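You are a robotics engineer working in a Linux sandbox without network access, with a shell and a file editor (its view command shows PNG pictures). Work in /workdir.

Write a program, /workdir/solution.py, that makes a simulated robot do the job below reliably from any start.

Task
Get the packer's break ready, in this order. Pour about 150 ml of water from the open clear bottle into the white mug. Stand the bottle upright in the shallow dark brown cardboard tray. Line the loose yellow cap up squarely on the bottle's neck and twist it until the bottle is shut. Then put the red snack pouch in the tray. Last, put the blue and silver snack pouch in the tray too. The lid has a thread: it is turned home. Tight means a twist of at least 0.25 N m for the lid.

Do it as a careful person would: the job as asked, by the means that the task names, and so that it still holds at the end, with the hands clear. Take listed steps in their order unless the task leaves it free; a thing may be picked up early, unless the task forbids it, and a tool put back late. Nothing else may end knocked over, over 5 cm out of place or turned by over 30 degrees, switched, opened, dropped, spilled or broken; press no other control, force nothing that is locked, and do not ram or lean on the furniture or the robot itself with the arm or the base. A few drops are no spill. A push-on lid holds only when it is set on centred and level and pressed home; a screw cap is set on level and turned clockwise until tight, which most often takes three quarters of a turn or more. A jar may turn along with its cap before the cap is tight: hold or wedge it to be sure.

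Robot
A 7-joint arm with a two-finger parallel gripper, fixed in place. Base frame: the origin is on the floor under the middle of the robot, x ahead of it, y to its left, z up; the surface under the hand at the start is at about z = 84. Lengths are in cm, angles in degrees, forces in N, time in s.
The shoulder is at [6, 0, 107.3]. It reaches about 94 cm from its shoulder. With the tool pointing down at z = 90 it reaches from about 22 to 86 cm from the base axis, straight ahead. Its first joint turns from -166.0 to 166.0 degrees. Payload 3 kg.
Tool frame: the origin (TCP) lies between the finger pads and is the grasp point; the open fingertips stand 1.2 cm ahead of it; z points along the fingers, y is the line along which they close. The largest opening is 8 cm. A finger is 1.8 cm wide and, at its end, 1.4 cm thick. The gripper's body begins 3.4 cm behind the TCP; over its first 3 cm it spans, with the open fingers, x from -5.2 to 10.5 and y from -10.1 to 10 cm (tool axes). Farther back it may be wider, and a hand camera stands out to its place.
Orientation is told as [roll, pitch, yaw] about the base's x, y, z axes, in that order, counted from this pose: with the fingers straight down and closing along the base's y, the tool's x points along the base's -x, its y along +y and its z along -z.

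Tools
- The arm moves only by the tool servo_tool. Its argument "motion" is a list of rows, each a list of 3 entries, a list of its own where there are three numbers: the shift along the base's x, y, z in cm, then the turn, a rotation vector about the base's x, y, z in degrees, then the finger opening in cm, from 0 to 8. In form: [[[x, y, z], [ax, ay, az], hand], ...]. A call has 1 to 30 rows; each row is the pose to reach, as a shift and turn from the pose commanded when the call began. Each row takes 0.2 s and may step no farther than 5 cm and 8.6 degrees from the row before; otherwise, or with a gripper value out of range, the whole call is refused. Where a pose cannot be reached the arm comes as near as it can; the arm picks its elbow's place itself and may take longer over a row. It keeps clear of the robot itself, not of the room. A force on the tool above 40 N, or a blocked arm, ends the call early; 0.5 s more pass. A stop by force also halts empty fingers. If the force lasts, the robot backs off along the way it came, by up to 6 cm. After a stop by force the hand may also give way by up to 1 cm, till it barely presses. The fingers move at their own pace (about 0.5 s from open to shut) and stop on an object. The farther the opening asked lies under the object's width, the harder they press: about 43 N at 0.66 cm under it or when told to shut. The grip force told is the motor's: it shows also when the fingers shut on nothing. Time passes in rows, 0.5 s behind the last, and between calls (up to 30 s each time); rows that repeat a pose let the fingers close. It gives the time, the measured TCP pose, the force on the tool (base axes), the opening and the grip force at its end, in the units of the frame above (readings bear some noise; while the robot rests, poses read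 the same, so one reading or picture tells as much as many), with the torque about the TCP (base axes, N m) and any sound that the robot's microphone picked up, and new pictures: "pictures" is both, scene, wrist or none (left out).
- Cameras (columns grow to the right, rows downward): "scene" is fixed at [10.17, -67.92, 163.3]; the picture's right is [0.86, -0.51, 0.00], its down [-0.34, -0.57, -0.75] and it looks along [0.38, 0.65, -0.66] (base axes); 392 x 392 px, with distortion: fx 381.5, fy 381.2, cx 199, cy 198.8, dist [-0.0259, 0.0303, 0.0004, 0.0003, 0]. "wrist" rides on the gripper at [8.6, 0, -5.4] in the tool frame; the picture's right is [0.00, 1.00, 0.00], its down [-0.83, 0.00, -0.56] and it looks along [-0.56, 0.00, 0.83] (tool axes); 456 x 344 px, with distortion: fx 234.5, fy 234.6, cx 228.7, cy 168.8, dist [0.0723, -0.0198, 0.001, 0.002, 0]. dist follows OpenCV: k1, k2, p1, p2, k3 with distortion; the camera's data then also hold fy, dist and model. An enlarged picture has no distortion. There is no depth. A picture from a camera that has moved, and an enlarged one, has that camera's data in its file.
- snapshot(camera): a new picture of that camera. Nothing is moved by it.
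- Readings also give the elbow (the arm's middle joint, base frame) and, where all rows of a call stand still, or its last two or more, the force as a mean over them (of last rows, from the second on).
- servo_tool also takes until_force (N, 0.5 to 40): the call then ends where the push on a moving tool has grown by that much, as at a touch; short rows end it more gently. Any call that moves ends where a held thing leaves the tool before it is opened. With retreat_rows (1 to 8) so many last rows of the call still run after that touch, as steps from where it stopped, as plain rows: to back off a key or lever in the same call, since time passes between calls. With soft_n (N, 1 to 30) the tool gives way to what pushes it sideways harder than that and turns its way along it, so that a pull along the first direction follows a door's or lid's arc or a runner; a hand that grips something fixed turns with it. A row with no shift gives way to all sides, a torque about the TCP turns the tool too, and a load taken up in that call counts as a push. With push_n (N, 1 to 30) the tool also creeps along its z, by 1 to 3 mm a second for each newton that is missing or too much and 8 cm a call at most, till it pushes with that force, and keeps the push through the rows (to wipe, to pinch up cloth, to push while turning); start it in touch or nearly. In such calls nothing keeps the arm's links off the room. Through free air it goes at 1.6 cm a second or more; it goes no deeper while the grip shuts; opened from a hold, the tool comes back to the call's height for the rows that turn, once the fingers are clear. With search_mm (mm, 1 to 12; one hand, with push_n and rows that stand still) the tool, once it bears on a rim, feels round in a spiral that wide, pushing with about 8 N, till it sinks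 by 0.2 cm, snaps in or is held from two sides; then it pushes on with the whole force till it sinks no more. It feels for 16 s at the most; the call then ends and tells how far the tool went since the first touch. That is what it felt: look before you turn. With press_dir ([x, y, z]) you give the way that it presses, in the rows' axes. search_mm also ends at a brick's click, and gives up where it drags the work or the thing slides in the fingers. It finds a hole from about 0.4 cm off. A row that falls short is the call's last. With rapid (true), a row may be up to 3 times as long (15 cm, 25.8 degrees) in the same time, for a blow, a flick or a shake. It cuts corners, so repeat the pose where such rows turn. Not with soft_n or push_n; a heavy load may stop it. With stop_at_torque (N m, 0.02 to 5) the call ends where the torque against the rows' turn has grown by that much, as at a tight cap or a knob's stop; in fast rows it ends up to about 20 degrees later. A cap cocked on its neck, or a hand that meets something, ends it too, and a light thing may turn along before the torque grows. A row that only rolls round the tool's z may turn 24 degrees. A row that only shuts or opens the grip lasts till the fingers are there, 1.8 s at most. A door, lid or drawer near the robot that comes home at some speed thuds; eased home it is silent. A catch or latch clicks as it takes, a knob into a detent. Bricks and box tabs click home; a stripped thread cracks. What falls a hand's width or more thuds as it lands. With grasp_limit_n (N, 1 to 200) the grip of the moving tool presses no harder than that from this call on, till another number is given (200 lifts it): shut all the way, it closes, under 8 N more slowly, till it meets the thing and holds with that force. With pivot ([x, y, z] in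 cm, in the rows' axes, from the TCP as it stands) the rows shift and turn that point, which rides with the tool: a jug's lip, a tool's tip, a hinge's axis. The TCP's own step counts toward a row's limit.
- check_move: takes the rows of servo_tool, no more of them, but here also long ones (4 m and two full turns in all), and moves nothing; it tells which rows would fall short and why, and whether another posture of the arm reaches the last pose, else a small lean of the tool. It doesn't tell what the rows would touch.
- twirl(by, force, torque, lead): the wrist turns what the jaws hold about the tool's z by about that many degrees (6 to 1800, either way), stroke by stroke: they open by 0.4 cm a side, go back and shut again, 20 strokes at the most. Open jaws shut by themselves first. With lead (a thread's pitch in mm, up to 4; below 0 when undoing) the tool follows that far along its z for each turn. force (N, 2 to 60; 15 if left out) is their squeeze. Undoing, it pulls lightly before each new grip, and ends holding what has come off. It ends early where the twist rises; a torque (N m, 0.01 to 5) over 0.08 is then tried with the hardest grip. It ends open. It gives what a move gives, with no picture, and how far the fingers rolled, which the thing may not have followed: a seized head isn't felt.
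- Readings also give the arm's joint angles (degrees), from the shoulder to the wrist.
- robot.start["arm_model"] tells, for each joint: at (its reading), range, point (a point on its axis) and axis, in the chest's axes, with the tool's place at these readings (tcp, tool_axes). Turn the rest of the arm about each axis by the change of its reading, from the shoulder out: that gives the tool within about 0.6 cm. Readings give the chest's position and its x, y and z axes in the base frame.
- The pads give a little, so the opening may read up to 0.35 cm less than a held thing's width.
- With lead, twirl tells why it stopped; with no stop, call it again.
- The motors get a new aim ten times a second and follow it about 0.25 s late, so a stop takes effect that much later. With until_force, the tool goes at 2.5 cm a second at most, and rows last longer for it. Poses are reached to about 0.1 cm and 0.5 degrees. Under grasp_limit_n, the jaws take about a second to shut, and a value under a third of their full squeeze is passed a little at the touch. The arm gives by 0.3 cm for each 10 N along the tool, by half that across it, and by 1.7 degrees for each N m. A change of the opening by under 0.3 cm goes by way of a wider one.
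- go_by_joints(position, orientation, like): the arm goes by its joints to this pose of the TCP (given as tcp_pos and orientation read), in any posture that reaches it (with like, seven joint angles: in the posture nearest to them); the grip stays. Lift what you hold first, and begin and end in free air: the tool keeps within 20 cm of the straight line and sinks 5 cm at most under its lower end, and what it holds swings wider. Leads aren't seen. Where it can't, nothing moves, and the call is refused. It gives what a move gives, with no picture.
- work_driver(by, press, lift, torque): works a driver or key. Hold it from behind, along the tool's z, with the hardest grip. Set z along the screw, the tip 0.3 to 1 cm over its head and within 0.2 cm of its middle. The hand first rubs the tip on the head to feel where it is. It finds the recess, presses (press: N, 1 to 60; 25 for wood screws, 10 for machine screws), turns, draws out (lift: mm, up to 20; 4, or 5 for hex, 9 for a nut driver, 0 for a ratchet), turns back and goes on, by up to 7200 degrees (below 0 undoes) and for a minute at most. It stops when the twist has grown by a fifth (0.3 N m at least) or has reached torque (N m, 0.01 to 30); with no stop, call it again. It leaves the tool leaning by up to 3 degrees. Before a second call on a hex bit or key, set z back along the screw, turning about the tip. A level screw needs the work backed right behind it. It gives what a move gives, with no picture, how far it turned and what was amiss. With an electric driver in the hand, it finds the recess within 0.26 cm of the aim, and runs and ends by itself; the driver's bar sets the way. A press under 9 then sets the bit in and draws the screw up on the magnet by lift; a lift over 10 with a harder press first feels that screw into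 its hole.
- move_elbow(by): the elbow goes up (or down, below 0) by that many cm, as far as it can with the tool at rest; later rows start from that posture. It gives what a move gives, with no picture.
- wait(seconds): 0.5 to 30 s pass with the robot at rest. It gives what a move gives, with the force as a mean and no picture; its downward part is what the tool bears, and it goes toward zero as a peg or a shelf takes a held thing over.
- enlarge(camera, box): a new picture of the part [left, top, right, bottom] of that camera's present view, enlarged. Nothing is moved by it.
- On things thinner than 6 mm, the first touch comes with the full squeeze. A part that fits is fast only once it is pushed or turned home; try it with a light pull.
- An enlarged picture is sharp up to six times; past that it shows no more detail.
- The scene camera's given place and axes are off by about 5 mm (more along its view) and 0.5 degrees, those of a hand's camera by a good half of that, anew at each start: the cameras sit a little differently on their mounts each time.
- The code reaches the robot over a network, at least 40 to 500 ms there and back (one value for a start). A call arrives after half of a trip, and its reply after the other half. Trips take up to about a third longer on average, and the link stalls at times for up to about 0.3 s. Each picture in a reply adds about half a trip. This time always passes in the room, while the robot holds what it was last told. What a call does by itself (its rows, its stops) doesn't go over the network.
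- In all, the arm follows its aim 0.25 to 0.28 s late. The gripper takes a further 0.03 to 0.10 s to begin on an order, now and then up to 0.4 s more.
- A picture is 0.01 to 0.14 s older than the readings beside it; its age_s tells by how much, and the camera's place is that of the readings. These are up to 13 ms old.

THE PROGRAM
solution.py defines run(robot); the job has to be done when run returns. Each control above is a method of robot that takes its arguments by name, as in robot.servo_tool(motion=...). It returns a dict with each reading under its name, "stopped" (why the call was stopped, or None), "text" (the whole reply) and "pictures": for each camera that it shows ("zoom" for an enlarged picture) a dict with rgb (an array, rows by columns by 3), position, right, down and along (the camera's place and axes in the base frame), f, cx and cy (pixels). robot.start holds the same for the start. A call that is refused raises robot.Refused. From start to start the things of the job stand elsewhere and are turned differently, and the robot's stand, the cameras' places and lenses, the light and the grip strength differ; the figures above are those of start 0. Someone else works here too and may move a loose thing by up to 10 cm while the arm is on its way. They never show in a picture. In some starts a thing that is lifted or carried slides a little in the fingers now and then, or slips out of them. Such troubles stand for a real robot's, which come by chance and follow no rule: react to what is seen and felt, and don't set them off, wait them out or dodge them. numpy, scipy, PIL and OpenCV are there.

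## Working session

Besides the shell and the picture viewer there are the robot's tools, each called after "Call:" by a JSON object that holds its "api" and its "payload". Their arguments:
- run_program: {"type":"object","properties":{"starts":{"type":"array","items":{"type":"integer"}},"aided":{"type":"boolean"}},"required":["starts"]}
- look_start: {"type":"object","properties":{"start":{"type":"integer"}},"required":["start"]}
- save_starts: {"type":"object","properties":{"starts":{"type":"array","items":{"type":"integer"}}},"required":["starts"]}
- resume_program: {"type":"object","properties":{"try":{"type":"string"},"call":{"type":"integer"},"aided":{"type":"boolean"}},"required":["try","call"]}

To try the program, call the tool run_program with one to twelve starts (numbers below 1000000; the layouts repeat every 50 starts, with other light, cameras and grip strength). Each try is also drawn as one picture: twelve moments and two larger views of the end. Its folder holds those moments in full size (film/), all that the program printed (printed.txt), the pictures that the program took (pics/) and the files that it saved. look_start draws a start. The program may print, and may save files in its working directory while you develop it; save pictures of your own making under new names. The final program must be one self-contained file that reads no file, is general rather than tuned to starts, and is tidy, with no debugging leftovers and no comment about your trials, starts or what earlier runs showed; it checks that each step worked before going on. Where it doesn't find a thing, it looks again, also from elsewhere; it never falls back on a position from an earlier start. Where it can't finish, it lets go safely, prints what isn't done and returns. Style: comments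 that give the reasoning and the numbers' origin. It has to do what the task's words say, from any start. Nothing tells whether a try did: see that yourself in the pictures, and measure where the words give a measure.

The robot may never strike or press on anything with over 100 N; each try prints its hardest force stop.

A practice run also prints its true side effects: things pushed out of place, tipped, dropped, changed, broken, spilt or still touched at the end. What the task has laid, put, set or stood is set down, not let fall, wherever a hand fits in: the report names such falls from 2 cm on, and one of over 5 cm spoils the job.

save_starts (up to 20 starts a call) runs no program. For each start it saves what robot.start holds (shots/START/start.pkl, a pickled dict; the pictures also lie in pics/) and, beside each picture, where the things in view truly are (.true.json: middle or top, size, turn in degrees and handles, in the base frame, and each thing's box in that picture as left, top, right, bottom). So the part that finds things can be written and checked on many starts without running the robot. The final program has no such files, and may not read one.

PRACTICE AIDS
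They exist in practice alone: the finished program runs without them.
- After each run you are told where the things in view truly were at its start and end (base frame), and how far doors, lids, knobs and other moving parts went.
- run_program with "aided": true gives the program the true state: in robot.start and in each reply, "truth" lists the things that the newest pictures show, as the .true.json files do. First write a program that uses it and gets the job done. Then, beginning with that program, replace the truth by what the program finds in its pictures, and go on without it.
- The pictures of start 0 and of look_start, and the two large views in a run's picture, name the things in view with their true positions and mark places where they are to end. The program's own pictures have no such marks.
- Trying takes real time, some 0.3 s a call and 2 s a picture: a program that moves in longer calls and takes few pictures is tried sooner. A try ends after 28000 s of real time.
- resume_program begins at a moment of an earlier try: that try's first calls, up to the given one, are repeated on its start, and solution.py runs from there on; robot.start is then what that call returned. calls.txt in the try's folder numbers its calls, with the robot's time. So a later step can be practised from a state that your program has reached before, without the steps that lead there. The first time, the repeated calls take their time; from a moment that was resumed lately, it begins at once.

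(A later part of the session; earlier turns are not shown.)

Call:
{"api": "run_program", "payload": {"starts": [418,422,423,424,426,428,429,433,434,437,439,338], "aided": true}}

```text
start 418: the program ran to its end; ended at 564 s after 276 calls; force stops 0; side effects: none; picture: runs/037_start418/film.png
truly, at the start (base frame, cm): water bottle middle [51.4, 39.5, 94.6], turned 17.0 degrees; mug middle [44.3, 27.4, 88.7], turned -10.0 degrees; card tray inside top [68.2, 47.5, 84.4], turned -102.0 degrees; snack pouch middle [39.7, 63.4, 91.1], turned 157.0 degrees; card tray middle [68.2, 47.5, 86.7], turned -102.0 degrees; snack pouch middle [70.7, 18.6, 89.5], turned -30.0 degrees
truly, at the end (base frame, cm): water bottle middle [70.0, 40.7, 95.0], turned -5.0 degrees; mug middle [44.3, 27.4, 88.7], turned -10.0 degrees; card tray inside top [68.3, 47.4, 84.4], turned -101.0 degrees; snack pouch middle [68.8, 48.5, 91.4], turned 56.0 degrees; card tray middle [68.3, 47.4, 86.7], turned -101.0 degrees; snack pouch middle [63.8, 41.3, 89.9], turned -87.0 degrees; lid middle [70.0, 40.7, 105.4], turned 79.0 degrees; small carton left flap middle [76.9, 28.4, 99.0], turned to 108.0 degrees (shut 0.0, open 110.0); huge carton right flap middle [35.0, 94.0, 97.5], turned to 241.0 degrees (shut 0.0, open 150.0); wide carton right flap middle [35.3, 95.6, 104.0], turned to 226.2 degrees (shut 0.0, open 150.0); ochre carton right flap middle [33.1, 95.8, 110.3], turned to 217.2 degrees (shut 0.0, open 150.0)
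truly, parts that move: small carton left flap turns from 0 (shut) to 110 (open) degrees: 108 at the start, 108 to 108 on the way, 108 at the end; small carton front flap turns from 0 (shut) to 110 (open) degrees: 104 at the start, 104 to 104 on the way, 104 at the end; small carton back flap turns from 0 (shut) to 110 (open) degrees: 102 at the start, 102 to 102 on the way, 102 at the end; huge carton right flap turns from 0 (shut) to 150 (open) degrees: 241 at the start, 241 to 241 on the way, 241 at the end; ochre carton right flap turns from 0 (shut) to 150 (open) degrees: 217.2 at the start, 217.2 to 217.2 on the way, 217.2 at the end; wide carton right flap turns from 0 (shut) to 150 (open) degrees: 226.2 at the start, 226.2 to 226.2 on the way, 226.2 at the end; large carton right flap turns from 0 (shut) to 150 (open) degrees: 214.3 at the start, 214.3 to 214.3 on the way, 214.3 at the end; small carton right flap turns from 0 (shut) to 110 (open) degrees: 98 at the start, 98 to 98 on the way, 98 at the end
The break is ready.

start 422: the program ran to its end; ended at 618 s after 281 calls; force stops 0; side effects: none; picture: runs/037_start422/film.png
truly, at the start (base frame, cm): water bottle middle [52.1, 2.1, 94.6], turned 66.0 degrees; mug middle [39.6, -6.5, 88.7], turned 94.0 degrees; card tray inside top [78.7, -1.4, 84.4], turned -113.0 degrees; snack pouch middle [57.9, 15.6, 91.1], turned -112.0 degrees; card tray middle [78.7, -1.4, 86.7], turned -113.0 degrees; snack pouch middle [49.6, -40.6, 89.5], turned -153.0 degrees; small carton front flap middle [57.7, -43.5, 99.5], turned to 104.0 degrees (shut 0.0, open 110.0); small carton left flap middle [64.5, -34.3, 99.0], turned to 108.0 degrees (shut 0.0, open 110.0)
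truly, at the end (base frame, cm): water bottle middle [73.7, -6.3, 95.0], turned -41.0 degrees; mug middle [39.6, -6.5, 88.7], turned 94.0 degrees; card tray inside top [78.6, -1.5, 84.4], turned -113.0 degrees; snack pouch middle [79.4, -2.0, 91.4], turned -10.0 degrees; card tray middle [78.6, -1.5, 86.7], turned -113.0 degrees; snack pouch middle [78.4, 5.0, 89.9], turned 176.0 degrees; lid middle [73.7, -6.3, 105.4], turned 30.0 degrees
truly, parts that move: small carton front flap turns from 0 (shut) to 110 (open) degrees: 104 at the start, 104 to 104 on the way, 104 at the end; small carton left flap turns from 0 (shut) to 110 (open) degrees: 108 at the start, 108 to 108 on the way, 108 at the end; tall carton front flap turns from 0 (shut) to 150 (open) degrees: 211.3 at the start, 211.3 to 211.3 on the way, 211.3 at the end; large carton front flap turns from 0 (shut) to 150 (open) degrees: 213.3 at the start, 213.3 to 213.3 on the way, 213.3 at the end; tall carton right flap turns from 0 (shut) to 150 (open) degrees: 213.3 at the start, 213.3 to 213.3 on the way, 213.3 at the end; small carton back flap turns from 0 (shut) to 110 (open) degrees: 102 at the start, 102 to 102 on the way, 102 at the end; small carton right flap turns from 0 (shut) to 110 (open) degrees: 98 at the start, 98 to 98 on the way, 98 at the end; ctrl key slides from 0 (shut) to 3 (open) mm: -0 at the start, -0 to -0 on the way, -0 at the end
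The break is ready.

start 423: the program ran to its end; ended at 1420 s after 605 calls; force stops 0; side effects: none; picture: runs/037_start423/film.png
truly, at the start (base frame, cm): water bottle middle [45.7, 37.1, 94.6], turned -55.0 degrees; mug middle [48.8, 8.5, 88.7], turned -55.0 degrees; card tray inside top [59.1, 54.2, 84.4], turned 90.0 degrees; snack pouch middle [40.1, 61.9, 91.1], turned -72.0 degrees; card tray middle [59.1, 54.2, 86.7], turned 90.0 degrees; snack pouch middle [55.8, 16.0, 89.5], turned -151.0 degrees; lid middle [22.6, 43.8, 84.6], turned -45.0 degrees
truly, at the end (base frame, cm): water bottle middle [57.0, 60.0, 95.0], turned -28.0 degrees; mug middle [48.8, 8.5, 88.7], turned -55.0 degrees; card tray inside top [59.3, 54.1, 84.4], turned 89.0 degrees; snack pouch middle [58.6, 52.7, 91.4], turned 40.0 degrees; card tray middle [59.3, 54.1, 86.7], turned 89.0 degrees; snack pouch middle [62.0, 47.9, 89.9], turned 13.0 degrees; small carton left flap middle [73.4, 24.9, 99.0], turned to 108.0 degrees (shut 0.0, open 110.0); lid middle [57.0, 60.0, 105.4], turned 177.0 degrees; small carton back flap middle [84.6, 23.2, 99.5], turned to 102.0 degrees (shut 0.0, open 110.0); small carton front flap middle [75.1, 13.6, 99.5], turned to 104.0 degrees (shut 0.0, open 110.0); small carton middle [79.9, 18.4, 90.2], turned -45.0 degrees; small carton right flap middle [86.1, 12.3, 99.1], turned to 98.0 degrees (shut 0.0, open 110.0); ctrl key middle [96.9, 47.1, 85.7], slid to -0.0 (shut 0.0, open 0.3); alt key middle [98.9, 45.1, 85.7], slid to -0.0 (shut 0.0, open 0.3); shift key middle [98.7, 48.0, 85.7], slid to -0.0 (shut 0.0, open 0.3); caps key middle [99.7, 49.6, 85.7], slid to -0.0 (shut 0.0, open 0.3)
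truly, parts that move: small carton front flap turns from 0 (shut) to 110 (open) degrees: 104 at the start, 104 to 104 on the way, 104 at the end; ochre carton right flap turns from 0 (shut) to 150 (open) degrees: 217.2 at the start, 217.2 to 217.2 on the way, 217.2 at the end; large carton right flap turns from 0 (shut) to 150 (open) degrees: 214.3 at the start, 214.3 to 214.3 on the way, 214.3 at the end; wide carton right flap turns from 0 (shut) to 150 (open) degrees: 226.2 at the start, 226.2 to 226.2 on the way, 226.2 at the end; huge carton right flap turns from 0 (shut) to 150 (open) degrees: 241 at the start, 241 to 241 on the way, 241 at the end; tall carton right flap turns from 0 (shut) to 150 (open) degrees: 213.3 at the start, 213.3 to 213.3 on the way, 213.3 at the end; small carton left flap turns from 0 (shut) to 110 (open) degrees: 108 at the start, 108 to 108 on the way, 108 at the end; small carton back flap turns from 0 (shut) to 110 (open) degrees: 102 at the start, 102 to 102 on the way, 102 at the end
Trouble: the red is not in the fingers
Trouble: the blue is not in the fingers
Trouble: no clear way to the blue
Trouble: the hand met something short of the blue
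Trouble: the hand met something short of the blue
Trouble: the blue is not in the fingers
Trouble: the blue is not in the fingers
The break is ready.

start 424: the program ran to its end; ended at 1714 s after 1376 calls; force stops 0; side effects: none; picture: runs/037_start424/film.png
truly, at the start (base frame, cm): water bottle middle [36.8, 46.3, 94.6], turned 44.0 degrees; mug middle [56.8, 27.5, 88.7], turned -105.0 degrees; card tray inside top [56.7, 64.2, 84.4], turned 137.0 degrees; snack pouch middle [41.4, 57.5, 91.1], turned 21.0 degrees; card tray middle [56.7, 64.2, 86.7], turned 137.0 degrees; snack pouch middle [71.2, 17.9, 89.5], turned 104.0 degrees; lid middle [29.7, 43.8, 84.6], turned -45.0 degrees
truly, at the end (base frame, cm): water bottle middle [59.9, 57.8, 95.0], turned 54.0 degrees; mug middle [56.8, 27.5, 88.7], turned -105.0 degrees; card tray inside top [56.9, 64.0, 84.4], turned 137.0 degrees; snack pouch middle [41.4, 57.5, 91.1], turned 21.0 degrees; card tray middle [56.9, 64.0, 86.7], turned 137.0 degrees; snack pouch middle [71.2, 17.9, 89.5], turned 104.0 degrees; lid middle [43.5, 31.2, 84.6], turned -159.0 degrees; small carton left flap middle [80.5, 24.9, 99.0], turned to 108.0 degrees (shut 0.0, open 110.0)
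truly, parts that move: small carton left flap turns from 0 (shut) to 110 (open) degrees: 108 at the start, 108 to 108 on the way, 108 at the end; small carton front flap turns from 0 (shut) to 110 (open) degrees: 104 at the start, 104 to 104 on the way, 104 at the end; huge carton right flap turns from 0 (shut) to 150 (open) degrees: 241 at the start, 241 to 241 on the way, 241 at the end; small carton right flap turns from 0 (shut) to 110 (open) degrees: 98 at the start, 98 to 98 on the way, 98 at the end; small carton back flap turns from 0 (shut) to 110 (open) degrees: 102 at the start, 102 to 102 on the way, 102 at the end; wide carton right flap turns from 0 (shut) to 150 (open) degrees: 226.2 at the start, 226.2 to 226.2 on the way, 226.2 at the end; ochre carton right flap turns from 0 (shut) to 150 (open) degrees: 217.2 at the start, 217.2 to 217.2 on the way, 217.2 at the end; large carton right flap turns from 0 (shut) to 150 (open) degrees: 214.3 at the start, 214.3 to 214.3 on the way, 214.3 at the end
Trouble: the cap is not in the fingers
Trouble: the cap is never where it was seen
Trouble: the cap is never where it was seen
Trouble: the cap is never where it was seen
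Trouble: the cap is never where it was seen
Trouble: the cap is never where it was seen
Trouble: the cap is held askew
Trouble: the cap is not in the fingers
Not done: shutting the bottle, putting the red pouch in the tray, putting the blue pouch in the tray

start 426: the program ran to its end; ended at 1435 s after 592 calls; force stops 0; side effects: none; picture: runs/037_start426/film.png
truly, at the start (base frame, cm): water bottle middle [28.2, 50.0, 94.6], turned -74.0 degrees; mug middle [42.5, 27.8, 88.7], turned -3.0 degrees; snack pouch middle [53.0, 66.8, 91.1], turned -125.0 degrees; card tray middle [69.0, 48.5, 86.7], turned 92.0 degrees; snack pouch middle [47.3, 10.7, 89.5], turned -106.0 degrees
truly, at the end (base frame, cm): water bottle middle [73.0, 40.9, 95.0], turned 93.0 degrees; mug middle [42.5, 27.8, 88.7], turned -3.0 degrees; snack pouch middle [55.6, 57.0, 85.9], turned 121.0 degrees; card tray middle [70.8, 46.4, 86.7], turned 88.0 degrees; snack pouch middle [47.3, 10.7, 89.5], turned -106.0 degrees; lid middle [73.0, 40.9, 105.4], turned -166.0 degrees; wide carton right flap middle [31.7, 92.1, 104.0], turned to 226.2 degrees (shut 0.0, open 150.0); ochre carton right flap middle [29.6, 92.3, 110.3], turned to 217.2 degrees (shut 0.0, open 150.0); small carton left flap middle [73.4, 24.9, 99.0], turned to 108.0 degrees (shut 0.0, open 110.0)
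truly, parts that move: small carton front flap turns from 0 (shut) to 110 (open) degrees: 104 at the start, 104 to 104 on the way, 104 at the end; small carton right flap turns from 0 (shut) to 110 (open) degrees: 98 at the start, 98 to 98 on the way, 98 at the end; small carton left flap turns from 0 (shut) to 110 (open) degrees: 108 at the start, 108 to 108 on the way, 108 at the end; small carton back flap turns from 0 (shut) to 110 (open) degrees: 102 at the start, 102 to 102 on the way, 102 at the end; huge carton right flap turns from 0 (shut) to 150 (open) degrees: 241 at the start, 241 to 241 on the way, 241 at the end; wide carton right flap turns from 0 (shut) to 150 (open) degrees: 226.2 at the start, 226.2 to 226.2 on the way, 226.2 at the end; ochre carton right flap turns from 0 (shut) to 150 (open) degrees: 217.2 at the start, 217.2 to 217.2 on the way, 217.2 at the end; ctrl key slides from 0 (shut) to 3 (open) mm: -0 at the start, -0 to -0 on the way, -0 at the end
Trouble: the red is not in the fingers
Trouble: the red has slid in the fingers
Trouble: the red has slid in the fingers
Trouble: the red has slid in the fingers
Trouble: the red is not in the fingers
Trouble: the red has slid in the fingers
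Trouble: the red is not in the fingers
Trouble: the red has slid in the fingers
Not done: putting the red pouch in the tray, putting the blue pouch in the tray

start 428: the program ran to its end; ended at 672 s after 323 calls; force stops 1, the hardest at 40 N; side effects: none; picture: runs/037_start428/film.png
truly, at the start (base frame, cm): water bottle middle [26.4, 25.5, 94.6], turned 49.0 degrees; mug middle [32.4, 39.2, 88.7], turned 28.0 degrees; card tray inside top [59.3, 62.8, 84.4], turned 143.0 degrees; snack pouch middle [25.0, 55.6, 91.1], turned -67.0 degrees; card tray middle [59.3, 62.8, 86.7], turned 143.0 degrees; snack pouch middle [51.8, 15.7, 89.5], turned 82.0 degrees; small carton front flap middle [68.0, 13.6, 99.5], turned to 104.0 degrees (shut 0.0, open 110.0); small carton left flap middle [66.3, 24.9, 99.0], turned to 108.0 degrees (shut 0.0, open 110.0); small carton right flap middle [79.0, 12.2, 99.1], turned to 98.0 degrees (shut 0.0, open 110.0); small carton back flap middle [77.6, 23.1, 99.5], turned to 102.0 degrees (shut 0.0, open 110.0)
truly, at the end (base frame, cm): water bottle middle [65.5, 60.9, 95.0], turned -119.0 degrees; mug middle [32.4, 39.2, 88.7], turned 28.0 degrees; card tray inside top [59.2, 62.6, 84.4], turned 142.0 degrees; snack pouch middle [55.9, 69.2, 91.4], turned 114.0 degrees; card tray middle [59.2, 62.6, 86.7], turned 142.0 degrees; snack pouch middle [53.9, 62.6, 89.9], turned -49.0 degrees; lid middle [65.5, 60.9, 105.4], turned 37.0 degrees; huge carton right flap middle [24.4, 90.4, 97.5], turned to 241.0 degrees (shut 0.0, open 150.0); wide carton right flap middle [24.7, 92.1, 104.0], turned to 226.2 degrees (shut 0.0, open 150.0); ochre carton right flap middle [22.5, 92.3, 110.3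], turned to 217.2 degrees (shut 0.0, open 150.0); large carton right flap middle [21.2, 94.2, 113.9], turned to 214.3 degrees (shut 0.0, open 150.0); tall carton right flap middle [19.5, 95.8, 117.8], turned to 213.3 degrees (shut 0.0, open 150.0)
truly, parts that move: small carton front flap turns from 0 (shut) to 110 (open) degrees: 104 at the start, 104 to 104 on the way, 104 at the end; small carton left flap turns from 0 (shut) to 110 (open) degrees: 108 at the start, 108 to 108 on the way, 108 at the end; small carton right flap turns from 0 (shut) to 110 (open) degrees: 98 at the start, 98 to 98 on the way, 98 at the end; small carton back flap turns from 0 (shut) to 110 (open) degrees: 102 at the start, 102 to 102 on the way, 102 at the end; huge carton right flap turns from 0 (shut) to 150 (open) degrees: 241 at the start, 241 to 241 on the way, 241 at the end; wide carton right flap turns from 0 (shut) to 150 (open) degrees: 226.2 at the start, 226.2 to 226.2 on the way, 226.2 at the end; ochre carton right flap turns from 0 (shut) to 150 (open) degrees: 217.2 at the start, 217.2 to 217.2 on the way, 217.2 at the end; large carton right flap turns from 0 (shut) to 150 (open) degrees: 214.3 at the start, 214.3 to 214.3 on the way, 214.3 at the end
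The break is ready.

start 429: the program ran to its end; ended at 643 s after 288 calls; force stops 0; side effects: none; picture: runs/037_start429/film.png
truly, at the start (base frame, cm): water bottle middle [35.8, 40.7, 94.6], turned 144.0 degrees; mug middle [25.5, 26.6, 88.7], turned 161.0 degrees; card tray inside top [49.3, 52.0, 84.4], turned 32.0 degrees; snack pouch middle [44.2, 69.2, 91.1], turned 32.0 degrees; card tray middle [49.3, 52.0, 86.7], turned 32.0 degrees; snack pouch middle [53.5, 6.4, 89.5], turned -48.0 degrees; lid middle [15.5, 43.8, 84.6], turned -45.0 degrees
truly, at the end (base frame, cm): water bottle middle [42.3, 51.0, 95.0], turned 164.0 degrees; mug middle [25.5, 26.6, 88.7], turned 161.0 degrees; card tray inside top [49.1, 52.1, 84.4], turned 32.0 degrees; snack pouch middle [49.8, 52.3, 91.4], turned 80.0 degrees; card tray middle [49.1, 52.1, 86.7], turned 32.0 degrees; snack pouch middle [55.2, 52.7, 89.9], turned 64.0 degrees; lid middle [42.3, 51.0, 105.4], turned 150.0 degrees; small carton left flap middle [66.3, 24.9, 99.0], turned to 108.0 degrees (shut 0.0, open 110.0); small carton front flap middle [68.0, 13.6, 99.5], turned to 104.0 degrees (shut 0.0, open 110.0); small carton back flap middle [77.6, 23.2, 99.5], turned to 102.0 degrees (shut 0.0, open 110.0); small carton middle [72.8, 18.4, 90.2], turned -45.0 degrees; small carton right flap middle [79.0, 12.3, 99.1], turned to 98.0 degrees (shut 0.0, open 110.0)
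truly, parts that move: small carton front flap turns from 0 (shut) to 110 (open) degrees: 104 at the start, 104 to 104 on the way, 104 at the end; small carton left flap turns from 0 (shut) to 110 (open) degrees: 108 at the start, 108 to 108 on the way, 108 at the end; small carton back flap turns from 0 (shut) to 110 (open) degrees: 102 at the start, 102 to 102 on the way, 102 at the end; small carton right flap turns from 0 (shut) to 110 (open) degrees: 98 at the start, 98 to 98 on the way, 98 at the end; huge carton right flap turns from 0 (shut) to 150 (open) degrees: 241 at the start, 241 to 241 on the way, 241 at the end; wide carton right flap turns from 0 (shut) to 150 (open) degrees: 226.2 at the start, 226.2 to 226.2 on the way, 226.2 at the end; ochre carton right flap turns from 0 (shut) to 150 (open) degrees: 217.2 at the start, 217.2 to 217.2 on the way, 217.2 at the end; large carton right flap turns from 0 (shut) to 150 (open) degrees: 214.3 at the start, 214.3 to 214.3 on the way, 214.3 at the end
The break is ready.

start 433: the program ran to its end; ended at 619 s after 320 calls; force stops 0; side effects: none; picture: runs/037_start433/film.png
truly, at the start (base frame, cm): water bottle middle [44.0, 27.2, 94.6], turned -85.0 degrees; mug middle [70.5, 14.1, 88.7], turned -46.0 degrees; card tray inside top [70.3, 53.8, 84.4], turned 154.0 degrees; snack pouch middle [60.2, 68.1, 91.1], turned 113.0 degrees; card tray middle [70.3, 53.8, 86.7], turned 154.0 degrees; snack pouch middle [54.2, 14.9, 89.5], turned 104.0 degrees; small carton front flap middle [82.2, 13.6, 99.5], turned to 104.0 degrees (shut 0.0, open 110.0); small carton left flap middle [80.4, 24.9, 99.0], turned to 108.0 degrees (shut 0.0, open 110.0)
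truly, at the end (base frame, cm): water bottle middle [74.7, 48.2, 95.0], turned -76.0 degrees; mug middle [70.5, 14.1, 88.7], turned -46.0 degrees; card tray inside top [70.3, 53.6, 84.4], turned 153.0 degrees; snack pouch middle [69.5, 54.6, 91.4], turned 75.0 degrees; card tray middle [70.3, 53.6, 86.7], turned 153.0 degrees; snack pouch middle [63.4, 53.7, 89.9], turned -106.0 degrees; huge carton right flap middle [38.5, 90.4, 97.5], turned to 241.0 degrees (shut 0.0, open 150.0); wide carton right flap middle [38.8, 92.1, 104.0], turned to 226.2 degrees (shut 0.0, open 150.0); ochre carton right flap middle [36.6, 92.3, 110.3], turned to 217.2 degrees (shut 0.0, open 150.0); large carton right flap middle [35.3, 94.2, 113.9], turned to 214.3 degrees (shut 0.0, open 150.0); small carton left flap middle [80.4, 24.9, 99.0], turned to 108.0 degrees (shut 0.0, open 110.0); tall carton right flap middle [33.6, 95.8, 117.8], turned to 213.3 degrees (shut 0.0, open 150.0)
truly, parts that move: small carton front flap turns from 0 (shut) to 110 (open) degrees: 104 at the start, 104 to 104 on the way, 104 at the end; small carton left flap turns from 0 (shut) to 110 (open) degrees: 108 at the start, 108 to 108 on the way, 108 at the end; small carton back flap turns from 0 (shut) to 110 (open) degrees: 102 at the start, 102 to 102 on the way, 102 at the end; small carton right flap turns from 0 (shut) to 110 (open) degrees: 98 at the start, 98 to 98 on the way, 98 at the end; ochre carton right flap turns from 0 (shut) to 150 (open) degrees: 217.2 at the start, 217.2 to 217.2 on the way, 217.2 at the end; wide carton right flap turns from 0 (shut) to 150 (open) degrees: 226.2 at the start, 226.2 to 226.2 on the way, 226.2 at the end; large carton right flap turns from 0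 (shut) to 150 (open) degrees: 214.3 at the start, 214.3 to 214.3 on the way, 214.3 at the end; huge carton right flap turns from 0 (shut) to 150 (open) degrees: 241 at the start, 241 to 241 on the way, 241 at the end
The break is ready.

start 434: the program ran to its end; ended at 629 s after 294 calls; force stops 0; side effects: none; picture: runs/037_start434/film.png
truly, at the start (base frame, cm): water bottle middle [34.5, 14.1, 94.6], turned 144.0 degrees; mug middle [54.3, -16.3, 88.7], turned 89.0 degrees; card tray inside top [77.2, 1.3, 84.4], turned -176.0 degrees; snack pouch middle [58.4, 16.4, 91.1], turned 68.0 degrees; card tray middle [77.2, 1.3, 86.7], turned -176.0 degrees; snack pouch middle [33.0, -44.0, 89.5], turned -75.0 degrees; small carton left flap middle [64.5, -34.3, 99.0], turned to 108.0 degrees (shut 0.0, open 110.0); small carton front flap middle [57.7, -43.5, 99.5], turned to 104.0 degrees (shut 0.0, open 110.0); small carton back flap middle [71.2, -43.5, 99.5], turned to 102.0 degrees (shut 0.0, open 110.0)
truly, at the end (base frame, cm): water bottle middle [70.6, 3.7, 95.0], turned -54.0 degrees; mug middle [54.3, -16.3, 88.7], turned 89.0 degrees; card tray inside top [77.1, 1.5, 84.4], turned -176.0 degrees; snack pouch middle [80.6, -0.8, 91.4], turned -176.0 degrees; card tray middle [77.1, 1.5, 86.7], turned -176.0 degrees; snack pouch middle [82.1, 5.2, 89.9], turned -176.0 degrees; lid middle [70.6, 3.7, 105.4], turned 173.0 degrees; small carton left flap middle [64.5, -34.3, 99.0], turned to 108.0 degrees (shut 0.0, open 110.0); small carton back flap middle [71.2, -43.5, 99.5], turned to 102.0 degrees (shut 0.0, open 110.0); small carton front flap middle [57.7, -43.5, 99.5], turned to 104.0 degrees (shut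 0.0, open 110.0); small carton middle [64.5, -43.5, 90.2], turned -90.0 degrees; small carton right flap middle [64.5, -52.2, 99.1], turned to 98.0 degrees (shut 0.0, open 110.0); ctrl key middle [96.8, -35.2, 85.7], slid to -0.0 (shut 0.0, open 0.3); alt key middle [96.8, -38.1, 85.7], slid to -0.0 (shut 0.0, open 0.3); shift key middle [98.7, -36.0, 85.7], slid to -0.0 (shut 0.0, open 0.3)
truly, parts that move: small carton left flap turns from 0 (shut) to 110 (open) degrees: 108 at the start, 108 to 108 on the way, 108 at the end; small carton front flap turns from 0 (shut) to 110 (open) degrees: 104 at the start, 104 to 104 on the way, 104 at the end; small carton back flap turns from 0 (shut) to 110 (open) degrees: 102 at the start, 102 to 102 on the way, 102 at the end; tall carton front flap turns from 0 (shut) to 150 (open) degrees: 211.3 at the start, 211.3 to 211.3 on the way, 211.3 at the end; large carton front flap turns from 0 (shut) to 150 (open) degrees: 213.3 at the start, 213.3 to 213.3 on the way, 213.3 at the end; tall carton right flap turns from 0 (shut) to 150 (open) degrees: 213.3 at the start, 213.3 to 213.3 on the way, 213.3 at the end; small carton right flap turns from 0 (shut) to 110 (open) degrees: 98 at the start, 98 to 98 on the way, 98 at the end; ctrl key slides from 0 (shut) to 3 (open) mm: -0 at the start, -0 to -0 on the way, -0 at the end
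The break is ready.

start 437: the program did not end by itself; ended at 46 s after 46 calls; force stops 0; side effects: none; picture: runs/037_start437/film.png
truly, at the start (base frame, cm): water bottle middle [34.3, 49.7, 94.6], turned 155.0 degrees; mug middle [51.1, 11.7, 88.7], turned -56.0 degrees; card tray inside top [77.9, 40.2, 84.4], turned -4.0 degrees; snack pouch middle [49.3, 59.6, 91.1], turned 72.0 degrees; card tray middle [77.9, 40.2, 86.7], turned -4.0 degrees; snack pouch middle [39.6, 25.1, 89.5], turned 17.0 degrees; lid middle [26.2, 40.3, 84.6], turned -45.0 degrees
truly, at the end (base frame, cm): water bottle middle [34.3, 49.7, 94.6], turned 155.0 degrees; mug middle [51.1, 11.7, 88.7], turned -56.0 degrees; card tray inside top [77.9, 40.2, 84.4], turned -4.0 degrees; snack pouch middle [49.3, 59.6, 91.1], turned 72.0 degrees; card tray middle [77.9, 40.2, 86.7], turned -4.0 degrees; snack pouch middle [39.6, 25.1, 89.5], turned 17.0 degrees

start 439: the program ran to its end; ended at 858 s after 424 calls; force stops 0; side effects: none; picture: runs/037_start439/film.png
truly, at the start (base frame, cm): water bottle middle [39.4, 34.0, 94.6], turned 29.0 degrees; mug middle [60.5, 22.9, 88.7], turned 32.0 degrees; card tray inside top [70.3, 42.2, 84.4], turned -94.0 degrees; snack pouch middle [55.1, 72.4, 91.1], turned -155.0 degrees; card tray middle [70.3, 42.2, 86.7], turned -94.0 degrees; snack pouch middle [50.3, 15.4, 89.5], turned 60.0 degrees; lid middle [29.7, 43.9, 84.6], turned -45.0 degrees
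truly, at the end (base frame, cm): water bottle middle [67.8, 49.0, 95.0], turned 58.0 degrees; mug middle [60.5, 22.9, 88.7], turned 32.0 degrees; card tray inside top [70.1, 42.5, 84.4], turned -95.0 degrees; snack pouch middle [69.8, 41.7, 91.4], turned -180.0 degrees; card tray middle [70.1, 42.5, 86.7], turned -95.0 degrees; snack pouch middle [72.2, 36.0, 89.9], turned 32.0 degrees; small carton left flap middle [80.4, 24.9, 99.0], turned to 108.0 degrees (shut 0.0, open 110.0); lid middle [67.8, 49.0, 105.4], turned -109.0 degrees; small carton front flap middle [82.2, 13.6, 99.5], turned to 104.0 degrees (shut 0.0, open 110.0); small carton back flap middle [91.7, 23.2, 99.5], turned to 102.0 degrees (shut 0.0, open 110.0); small carton middle [87.0, 18.4, 90.2], turned -45.0 degrees; small carton right flap middle [93.1, 12.3, 99.1], turned to 98.0 degrees (shut 0.0, open 110.0)
truly, parts that move: ochre carton right flap turns from 0 (shut) to 150 (open) degrees: 217.2 at the start, 217.2 to 217.2 on the way, 217.2 at the end; large carton right flap turns from 0 (shut) to 150 (open) degrees: 214.3 at the start, 214.3 to 214.3 on the way, 214.3 at the end; tall carton right flap turns from 0 (shut) to 150 (open) degrees: 213.3 at the start, 213.3 to 213.3 on the way, 213.3 at the end; wide carton right flap turns from 0 (shut) to 150 (open) degrees: 226.2 at the start, 226.2 to 226.2 on the way, 226.2 at the end; huge carton right flap turns from 0 (shut) to 150 (open) degrees: 241 at the start, 241 to 241 on the way, 241 at the end; small carton left flap turns from 0 (shut) to 110 (open) degrees: 108 at the start, 108 to 108 on the way, 108 at the end; small carton front flap turns from 0 (shut) to 110 (open) degrees: 104 at the start, 104 to 104 on the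 way, 104 at the end; small carton back flap turns from 0 (shut) to 110 (open) degrees: 102 at the start, 102 to 102 on the way, 102 at the end
The break is ready.

start 338: the program ran to its end; ended at 737 s after 372 calls; force stops 0; side effects: none; picture: runs/037_start338/film.png
truly, at the start (base frame, cm): water bottle middle [31.3, 49.9, 94.6], turned -87.0 degrees; mug middle [31.7, 25.3, 88.7], turned -124.0 degrees; card tray inside top [75.3, 45.6, 84.4], turned -164.0 degrees; snack pouch middle [40.8, 65.7, 91.1], turned 70.0 degrees; card tray middle [75.3, 45.6, 86.7], turned -164.0 degrees; snack pouch middle [52.6, 6.5, 89.5], turned 36.0 degrees; lid middle [22.6, 43.8, 84.6], turned -45.0 degrees
truly, at the end (base frame, cm): water bottle middle [81.3, 44.4, 95.0], turned 113.0 degrees; mug middle [31.7, 25.3, 88.7], turned -124.0 degrees; card tray inside top [75.1, 45.3, 84.4], turned -164.0 degrees; snack pouch middle [70.5, 41.0, 91.4], turned 45.0 degrees; card tray middle [75.1, 45.3, 86.7], turned -164.0 degrees; snack pouch middle [68.4, 46.3, 89.9], turned -131.0 degrees; small carton left flap middle [73.4, 24.9, 99.0], turned to 108.0 degrees (shut 0.0, open 110.0); small carton back flap middle [84.6, 23.1, 99.5], turned to 102.0 degrees (shut 0.0, open 110.0); ctrl key middle [96.9, 47.1, 85.7], slid to -0.0 (shut 0.0, open 0.3); shift key middle [98.7, 47.9, 85.7], slid to -0.0 (shut 0.0, open 0.3); caps key middle [99.7, 49.6, 85.7], slid to -0.0 (shut 0.0, open 0.3); alt key middle [98.9, 45.1, 85.7], slid to -0.0 (shut 0.0, open 0.3); small carton front flap middle [75.1, 13.6, 99.5], turned to 104.0 degrees (shut 0.0, open 110.0); tab key middle [100.9, 51.1, 85.7], slid to -0.0 (shut 0.0, open 0.3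); small carton middle [79.9, 18.4, 90.2], turned -45.0 degrees; z key middle [100.9, 45.7, 85.7], slid to -0.0 (shut 0.0, open 0.3)
truly, parts that move: small carton front flap turns from 0 (shut) to 110 (open) degrees: 104 at the start, 104 to 104 on the way, 104 at the end; small carton right flap turns from 0 (shut) to 110 (open) degrees: 98 at the start, 98 to 98 on the way, 98 at the end; small carton left flap turns from 0 (shut) to 110 (open) degrees: 108 at the start, 108 to 108 on the way, 108 at the end; small carton back flap turns from 0 (shut) to 110 (open) degrees: 102 at the start, 102 to 102 on the way, 102 at the end; huge carton right flap turns from 0 (shut) to 150 (open) degrees: 241 at the start, 241 to 241 on the way, 241 at the end; wide carton right flap turns from 0 (shut) to 150 (open) degrees: 226.2 at the start, 226.2 to 226.2 on the way, 226.2 at the end; ochre carton right flap turns from 0 (shut) to 150 (open) degrees: 217.2 at the start, 217.2 to 217.2 on the way, 217.2 at the end; ctrl key slides from 0 (shut) to 3 (open) mm: -0 at the start, -0 to -0 on the way, -0 at the end
The break is ready.
```

```bash
cd /workdir; ls -la runs/037_start437; cat runs/037_start437/printed.txt; cat runs/037_start437/log.txt; tail -4 runs/037_start437/calls.txt | cut -c1-200; cat dev/m1.txt dev/m2.txt | cut -c1-260
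```

```text
total 1008
drwxr-xr-x   4 agent agent   4096 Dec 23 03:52 .
drwxr-xr-x 124 agent agent   4096 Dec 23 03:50 ..
-rw-r--r--   1 agent agent    952 Jan  1  1970 calls.txt
drwxr-xr-x   2 agent agent   4096 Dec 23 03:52 film
-rw-r--r--   1 agent agent 911289 Jan  1  1970 film.png
-rw-r--r--   1 agent agent      0 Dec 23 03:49 log.txt
drwxr-xr-x   2 agent agent   4096 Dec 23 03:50 pics
-rw-r--r--   1 agent agent      0 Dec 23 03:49 printed.txt
-rw-r--r--   1 agent agent  97281 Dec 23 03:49 solution.py
43 42.9 s snapshot
44 44.4 s go_by_joints
45 45.2 s servo_tool
46 45.4 s snapshot
 1  gras 1 1 12 gras 3 5 gras 15 put_ 14 gras 16 put_ 14 h36 80s
 7  gras 0 1 14 gras 3 3 make 23 gras 26 put_ 24 gras 6 put_ 23 gras 22 put_ 8 h49 324s [take>lift:clutter 0.3#30]
 9  gras 0 1 13 insp 7 gras 3 2 insp 7 make 18 gras 21 put_ 21 gras 11 put_ 9 h48 108s
15  gras 0 1 12 gras 3 3 make 17 gras 19 put_ 11 gras 9 put_ 6 h44 111s
19  gras 0 1 12 gras 3 2 make 25 gras 34 put_ 30 gras 12 put_ 10 h33 111s
27  gras 0 1 12 gras 3 2 make 14 gras 13 put_ 8 gras 10 put_ 8 h34 131s
32  gras 0 1 12 gras 3 2 make 14 gras 18 put_ 16 gras 16 put_ 15 h39 201s
35  gras 2 1 13 gras 3 2 make 15 gras 17 put_ 16 gras 10 put_ 7 h38 176s
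36  gras 1 1 12 gras 3 2 make NONE0 gras 26 put_ 13 gras 12 put_ 13 h39 156s
 1 cap gras 1 1 12 gras 3 3 make 15 gras 19 put_ 17 gras 13 put_ 12 h40 92s
 7 blue gras 0 1 14 gras 3 5 gras 14 put_ 9 gras 16 put_ 13 h36 57s
 9 red gras 0 1 13 insp 7 gras 3 2 make 19 gras 23 put_ 16 make NONE0 gras 40 put_ 37 h46 64s
15 bottle gras 1 1 12 gras 3 2 make 23 gras 30 put_ 26 gras 14 put_ 11 h39 96s
19 cap gras 0 1 11 gras 3 2 make 14 gras 19 put_ 17 gras 13 put_ 10 h34 220s
20 tray gras 0 1 10 gras 3 2 gras 13 put_ 9 gras 19 put_ 15 h37 216s
27 bottle gras 0 1 12 gras 3 2 make 12 gras 13 put_ 11 gras 9 put_ 7 h33 196s
32 blue gras 0 1 12 gras 3 2 make 13 gras 14 put_ 14 gras 11 put_ 10 h38 177s
35 cap gras 2 1 13 gras 3 2 make 14 gras 18 put_ 17 gras 13 put_ 8 h36 428s
36 red gras 1 1 10 gras 3 2 gras 19 put_ 18 gras 15 put_ 11 h40 252s
38 red gras 0 1 12 gras 3 2 make 13 gras 12 put_ 11 gras 12 put_ 8 h37 135s
 0 red gras 0 1 9 gras 3 3 gras 13 put_ 12 gras 10 put_ 6 h38 119s
 2 tray gras 0 1 11 gras 3 4 gras 13 put_ 6 gras 11 put_ 9 h30 132s
 3 mug gras 0 1 10 gras 3 2 gras 14 put_ 11 gras 15 put_ 13 h32 241s
 4 bottle gras 0 1 9 gras 3 1 gras 19 put_ 14 gras 28 put_ 25 h34 139s
 5 cap gras 0 2 7 gras 3 0 gras 14 put_ 10 gras 12 put_ 9 h37 132s
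 6 mug gras 0 1 10 gras 3 2 gras 14 put_ 11 gras 15 put_ 13 h31 75s
10 blue gras 0 1 9 gras 3 2 gras 13 put_ 10 gras 11 put_ 10 h31 86s
 1 cap gras 1 1 12 gras 3 3 make 12 gras 14 put_ 10 insp 6 gras 15 put_ 13 insp 7 h40 222s
 7 mug gras 0 1 13 gras 3 5 gras 18 put_ 17 gras 12 put_ 9 h33 216s
 9 mug gras 0 1 12 gras 3 2 make 22 gras 25 put_ 21 gras 13 put_ 12 h44 112s
15 bottle gras 0 1 12 gras 3 2 make 17 gras 22 put_ 14 gras 10 put_ 9 h33 107s
19 cap gras 0 1 10 gras 3 2 gras 23 put_ 22 gras 14 put_ 12 h32 86s
20 red gras 0 1 12 gras 3 2 gras 23 put_ 20 gras 23 put_ 18 h40 93s [tighten>turn_cap:MISS 0.3#0]
27 cap gras 0 1 12 gras 3 2 make 15 gras 17 put_ 13 gras 10 put_ 9 h34 175s
32 mug gras 0 1 10 gras 3 2 gras 20 put_ 18 gras 11 put_ 11 h42 115s [confirm_in_tray>inspect:clutter 0.4#29] [inspect>go:clutter 0.4#29]
35 red gras 2 1 13 gras 3 2 make 16 gras 20 put_ 20 gras 19 put_ 14 h39 161s
36 tray gras 1 1 11 gras 3 1 make NONE0 gras 4 put_ 37 gras 36 put_ 23 gras 5 put_ 22 gras 21 put_ 8 h51 111s
38 tray gras 0 1 11 gras 3 2 make 13 gras 15 put_ 13 gras 9 put_ 7 h38 114s
13 bottle gras 0 1 12 gras 3 2 gras 22 put_ 21 gras 7 put_ 21 gras 20 put_ 7 h42 61s [take>grasp:clutter 0.4#0] [take>lift:clutter -0.7#32]
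14 cap gras 0 1 9 gras 3 2 gras 18 put_ 17 gras 8 put_ 6 h33 82s
16 mug gras 1 1 9 gras 3 2 gras 14 put_ 9 gras 10 put_ 8 h38 118s
17 red gras 0 1 8 gras 3 2 gras 12 put_ 11 gras 14 put_ 14 h30 185s
18 red gras 1 1 9 gras 3 2 gras 21 put_ 19 gras 17 put_ 11 h30 205s [put_in_tray>lift:clutter 0.4#26]
21 mug gras 0 1 14 gras 3 4 gras 23 put_ 23 gras 23 put_ 10 h38 139s [put_in_tray>grasp:clutter 0.3#0] [put_in_tray>lift:clutter 0.3#0]
22 bottle gras 1 1 7 gras 3 1 gras 14 put_ 14 gras 9 put_ 6 h42 131s
23 bottle gras 0 1 11 gras 3 2 gras 22 put_ 17 gras 23 put_ 14 h32 154s [put_in_tray>grasp:mug 0.6#0] [put_in_tray>lift:mug 0.6#0]
24 red gras 0 1 9 gras 3 2 gras 13 put_ 12 gras 11 put_ 7 h42 381s
25 red gras 1 1 9 gras 3 2 gras 19 put_ 19 gras 13 put_ 12 h33 244s
26 bottle gras 0 1 9 gras 3 2 gras 13 put_ 9 gras 11 put_ 9 h28 124s
28 cap gras 1 1 8 gras 3 2 make 10 gras 13 put_ 11 gras 10 put_ 7 h47 190s
29 mug gras 1 1 7 gras 3 0 gras 15 put_ 12 gras 11 put_ 10 h45 170s
30 red gras 1 1 6 gras 3 0 gras 13 put_ 12 gras 10 put_ 8 h49 207s
31 red gras 0 1 7 gras 3 0 gras 20 put_ 10 gras 12 put_ 8 h37 135s
33 bottle gras 0 2 11 gras 3 3 gras 13 put_ 8 gras 12 put_ 10 h27 76s
34 cap gras 0 1 7 gras 3 0 gras 14 put_ 13 gras 13 put_ 11 h40 104s
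```

```bash
cd /workdir; awk '/stand_bottle/{f=1} f' runs/037_start424/log.txt | grep -v "go(\[" | cut -c1-170 | head -40; echo ...; tail -48 runs/037_start424/log.txt | grep -v "go(\[" | cut -c1-170
```

```text
  312 stand_bottle() -> None  cpu31
<cap 0.71 #29>  319  inspect(cap) -> False [29.89 43.6  84.    0.    0.  ] ERR 0.19 -0.20 0 
<0.72 #30>  323  still_there(cap) -> True [29.64 43.82 84.    0.    0.  ] ERR -0.06 0.02 0 
<0.65 #31>  327  still_there(cap) -> True [29.68 43.82 84.    0.    0.  ] ERR -0.02 0.02 0 
<0.76 #32>  328  still_there(cap) -> True [29.7  43.81 84.    0.    0.  ] ERR -0.00 0.01 0 
  336  lift() -> None w3.06 sq37 foot[29.66 43.86 96.06] cap[29.7, 43.9, 96.7] y-45 t0 
~   SOUND 341.80 heard thud
~   POSTURE 341.80 [  55.    5.   -8.  101.   -1.   40. -177.] [  54.    5.   -6.  102.   -3.   40. -174.] the held thing left the tool; the commanded pose is now the mea
PRINT Trouble: the cap is not in the fingers
  345 let_go() -> None  
<tra 0.78 #34>  350 inspect(tray) -> False [ 57.01  64.01  84.   -42.59   0.  ] ERR 0.11 0.01 0 
<cap 0.40 #46>~~~~~~~~~~~~~~~<cap 0.53 #61>  426   survey([1]) -> None seat [ 0.14 -0.18 -0.37  0.12]
     mug [ 57.5   29.32  84.   255.45   0.  ] ERR 0.21 -0.01 0
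     tray [ 57.01  64.01  84.   -42.59   0.  ] ERR 0.11 0.01 0
     red [41.68 57.8  84.   17.66  0.  ] ERR 0.28 0.30 -3
     blue [ 71.47  18.04  84.   101.92   0.  ] ERR 0.27 0.14 -2
     bottle [59.97 57.74 84.4   0.    0.  ] ERR 0.07 -0.06 0
     cap [46.67 44.77 84.    0.    0.  ] ERR 0.47 0.67 0 tilt90 
  426  inspect(cap) -> True [46.67 44.77 84.    0.    0.  ] ERR 0.47 0.67 0 tilt90 cpu4
  426 inspect(cap) -> True [46.67 44.77 84.    0.    0.  ] ERR 0.47 0.67 0 tilt90 cpu6
<bot 1.29 #63>  436 inspect(bottle) -> False [60.   57.76 84.4   0.    0.  ] ERR 0.10 -0.04 0 
<cap 0.39 #69>~~~~~~~~~~~~~~~<cap 0.54 #84>  492   survey([1]) -> None seat [ 0.14 -0.18 -0.37  0.12]
     mug [ 57.5   29.32  84.   255.45   0.  ] ERR 0.21 -0.01 0
     tray [ 57.01  64.01  84.   -42.59   0.  ] ERR 0.11 0.01 0
     red [41.68 57.8  84.   17.66  0.  ] ERR 0.28 0.30 -3
     blue [ 71.47  18.04  84.   101.92   0.  ] ERR 0.27 0.14 -2
     bottle [60.   57.76 84.4   0.    0.  ] ERR 0.10 -0.04 0
     cap [46.57 44.69 84.    0.    0.  ] ERR 0.37 0.59 0 tilt90 
  492  inspect(cap) -> True [46.57 44.69 84.    0.    0.  ] ERR 0.37 0.59 0 tilt90 cpu4
<0.38 #85>  502  still_there(cap) -> True [46.02 44.51 84.    0.    0.  ] ERR -0.18 0.41 0 tilt90 
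<0.27 #86>  505  still_there(cap) -> False [46.02 44.51 84.    0.    0.  ] ERR -0.18 0.41 0 tilt90 
~   POSTURE 510.40 [  42.    2.    4.  135. -116.   14.  -53.] [  58.    2.  -12.  135. -116.   13.  -53.] None
<cap 0.29 #88>~~~   POSTURE 518.60 [ 20.   2.  46. 121. -60.  64. -67.] [ 26.   2.  40. 122. -60.  63. -68.] None
<cap 0.43 #92>  526  inspect(cap) -> False [46.85 43.8  84.    0.    0.  ] ERR 0.65 -0.30 0 tilt90 
~~   POSTURE 531.30 [  13.    2.   33.  133.  -37.   15. -131.] [  22.    1.   23.  133.  -37.   15. -132.] None
<0.39 #93>  533  still_there(cap) -> True [46.03 44.52 84.    0.    0.  ] ERR -0.17 0.42 0 tilt90 
<0.27 #94>  536  still_there(cap) -> False [46.03 44.52 84.    0.    0.  ] ERR -0.17 0.42 0 tilt90 
~   POSTURE 541.20 [  42.    2.    4.  135. -116.   14.  -53.] [  24.    2.   22.  135. -116.   14.  -54.] None
<cap 0.29 #96>~~   POSTURE 548.00 [ 20.   2.  46. 121. -60.  64. -67.] [ 28.   2.  38. 121. -59.  64. -68.] None
<cap 0.43 #100>  556  inspect(cap) -> False [46.85 43.84 84.    0.    0.  ] ERR 0.65 -0.26 0 tilt90 
...
<cap 0.43 #393> 1567  inspect(cap) -> False [46.81 43.83 84.    0.    0.  ] ERR 0.61 -0.27 0 tilt90 
PRINT Trouble: the cap is never where it was seen
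 1569 let_go() -> None  
<tra 0.78 #395> 1574 inspect(tray) -> False [ 56.96  64.06  84.   -42.59   0.  ] ERR 0.06 0.06 0 
~   POSTURE 1576.40 [  59.   -3.  -15.  136. -105.   11.  -66.] [  53.   -3.   -9.  136. -106.   11.  -65.] None
~   POSTURE 1577.50 [  59.    2.  -15.  134. -118.   12.  -52.] [  53.    2.   -8.  135. -118.   13.  -52.] None
<cap 0.30 #397>~~~   POSTURE 1585.30 [ 15.   2.  50. 122. -60.  63. -68.] [ 25.   2.  40. 122. -59.  62. -68.] None
<cap 0.42 #401> 1593 inspect(cap) -> False [46.86 43.53 84.    0.    0.  ] ERR 0.66 -0.57 0 tilt90 
<bot 1.30 #403> 1598 inspect(bottle) -> False [60.01 57.76 84.4   0.    0.  ] ERR 0.11 -0.04 0 
<cap 0.40 #409> 1618  inspect(cap) -> False [46.91 43.8  84.    0.    0.  ] ERR 0.71 -0.30 0 tilt90 
<0.38 #410> 1625  still_there(cap) -> True [46.07 44.56 84.    0.    0.  ] ERR -0.13 0.46 0 tilt90 
<0.31 #411> 1628  still_there(cap) -> True [45.95 44.43 84.    0.    0.  ] ERR -0.25 0.33 0 tilt90 
<0.45 #412> 1630  still_there(cap) -> True [45.74 44.36 84.    0.    0.  ] ERR -0.46 0.26 0 tilt90 
PRINT Trouble: the cap is held askew
 1647   set_down(13.97) -> 83.93 w1.23 sq37 foot[45.64 44.26 83.93] cap[45.8, 44.5, 85.6] y-148 t88 
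 1651  put_aside(f) -> None  
 1651 let_go() -> None  
<tra 0.78 #414> 1657 inspect(tray) -> False [ 56.98  64.01  84.   137.45   0.  ] ERR 0.08 0.01 0 
~   POSTURE 1659.50 [  46.   -3.   -0.  137. -103.   12.  -66.] [  53.   -4.   -8.  137. -103.   12.  -67.] None
~   POSTURE 1660.60 [  46.    1.    0.  136. -116.   14.  -53.] [  54.    2.   -7.  136. -116.   14.  -53.] None
<cap 0.42 #418> 1671 inspect(cap) -> True [45.41 46.06 84.    0.    0.  ] ERR 0.51 -0.24 0 tilt89 
<bot 1.25 #420> 1677 inspect(bottle) -> False [59.99 57.74 84.4   0.    0.  ] ERR 0.09 -0.06 0 
<cap 0.41 #424> 1690  inspect(cap) -> False [45.46 45.95 84.    0.    0.  ] ERR 0.56 -0.35 0 tilt89 
<0.35 #425> 1698  still_there(cap) -> True [44.85 46.79 84.    0.    0.  ] ERR -0.05 0.49 0 tilt89 
<0.32 #426> 1701  still_there(cap) -> True [45.01 46.69 84.    0.    0.  ] ERR 0.11 0.39 0 tilt89 
<0.39 #427> 1702  still_there(cap) -> True [45.14 46.56 84.    0.    0.  ] ERR 0.24 0.26 0 tilt89 
   SOUND 1710.50 heard thud
PRINT Trouble: the cap is not in the fingers
 1714 let_go() -> None  
PRINT Not done: shutting the bottle, putting the red pouch in the tray, putting the blue pouch in the tray
```

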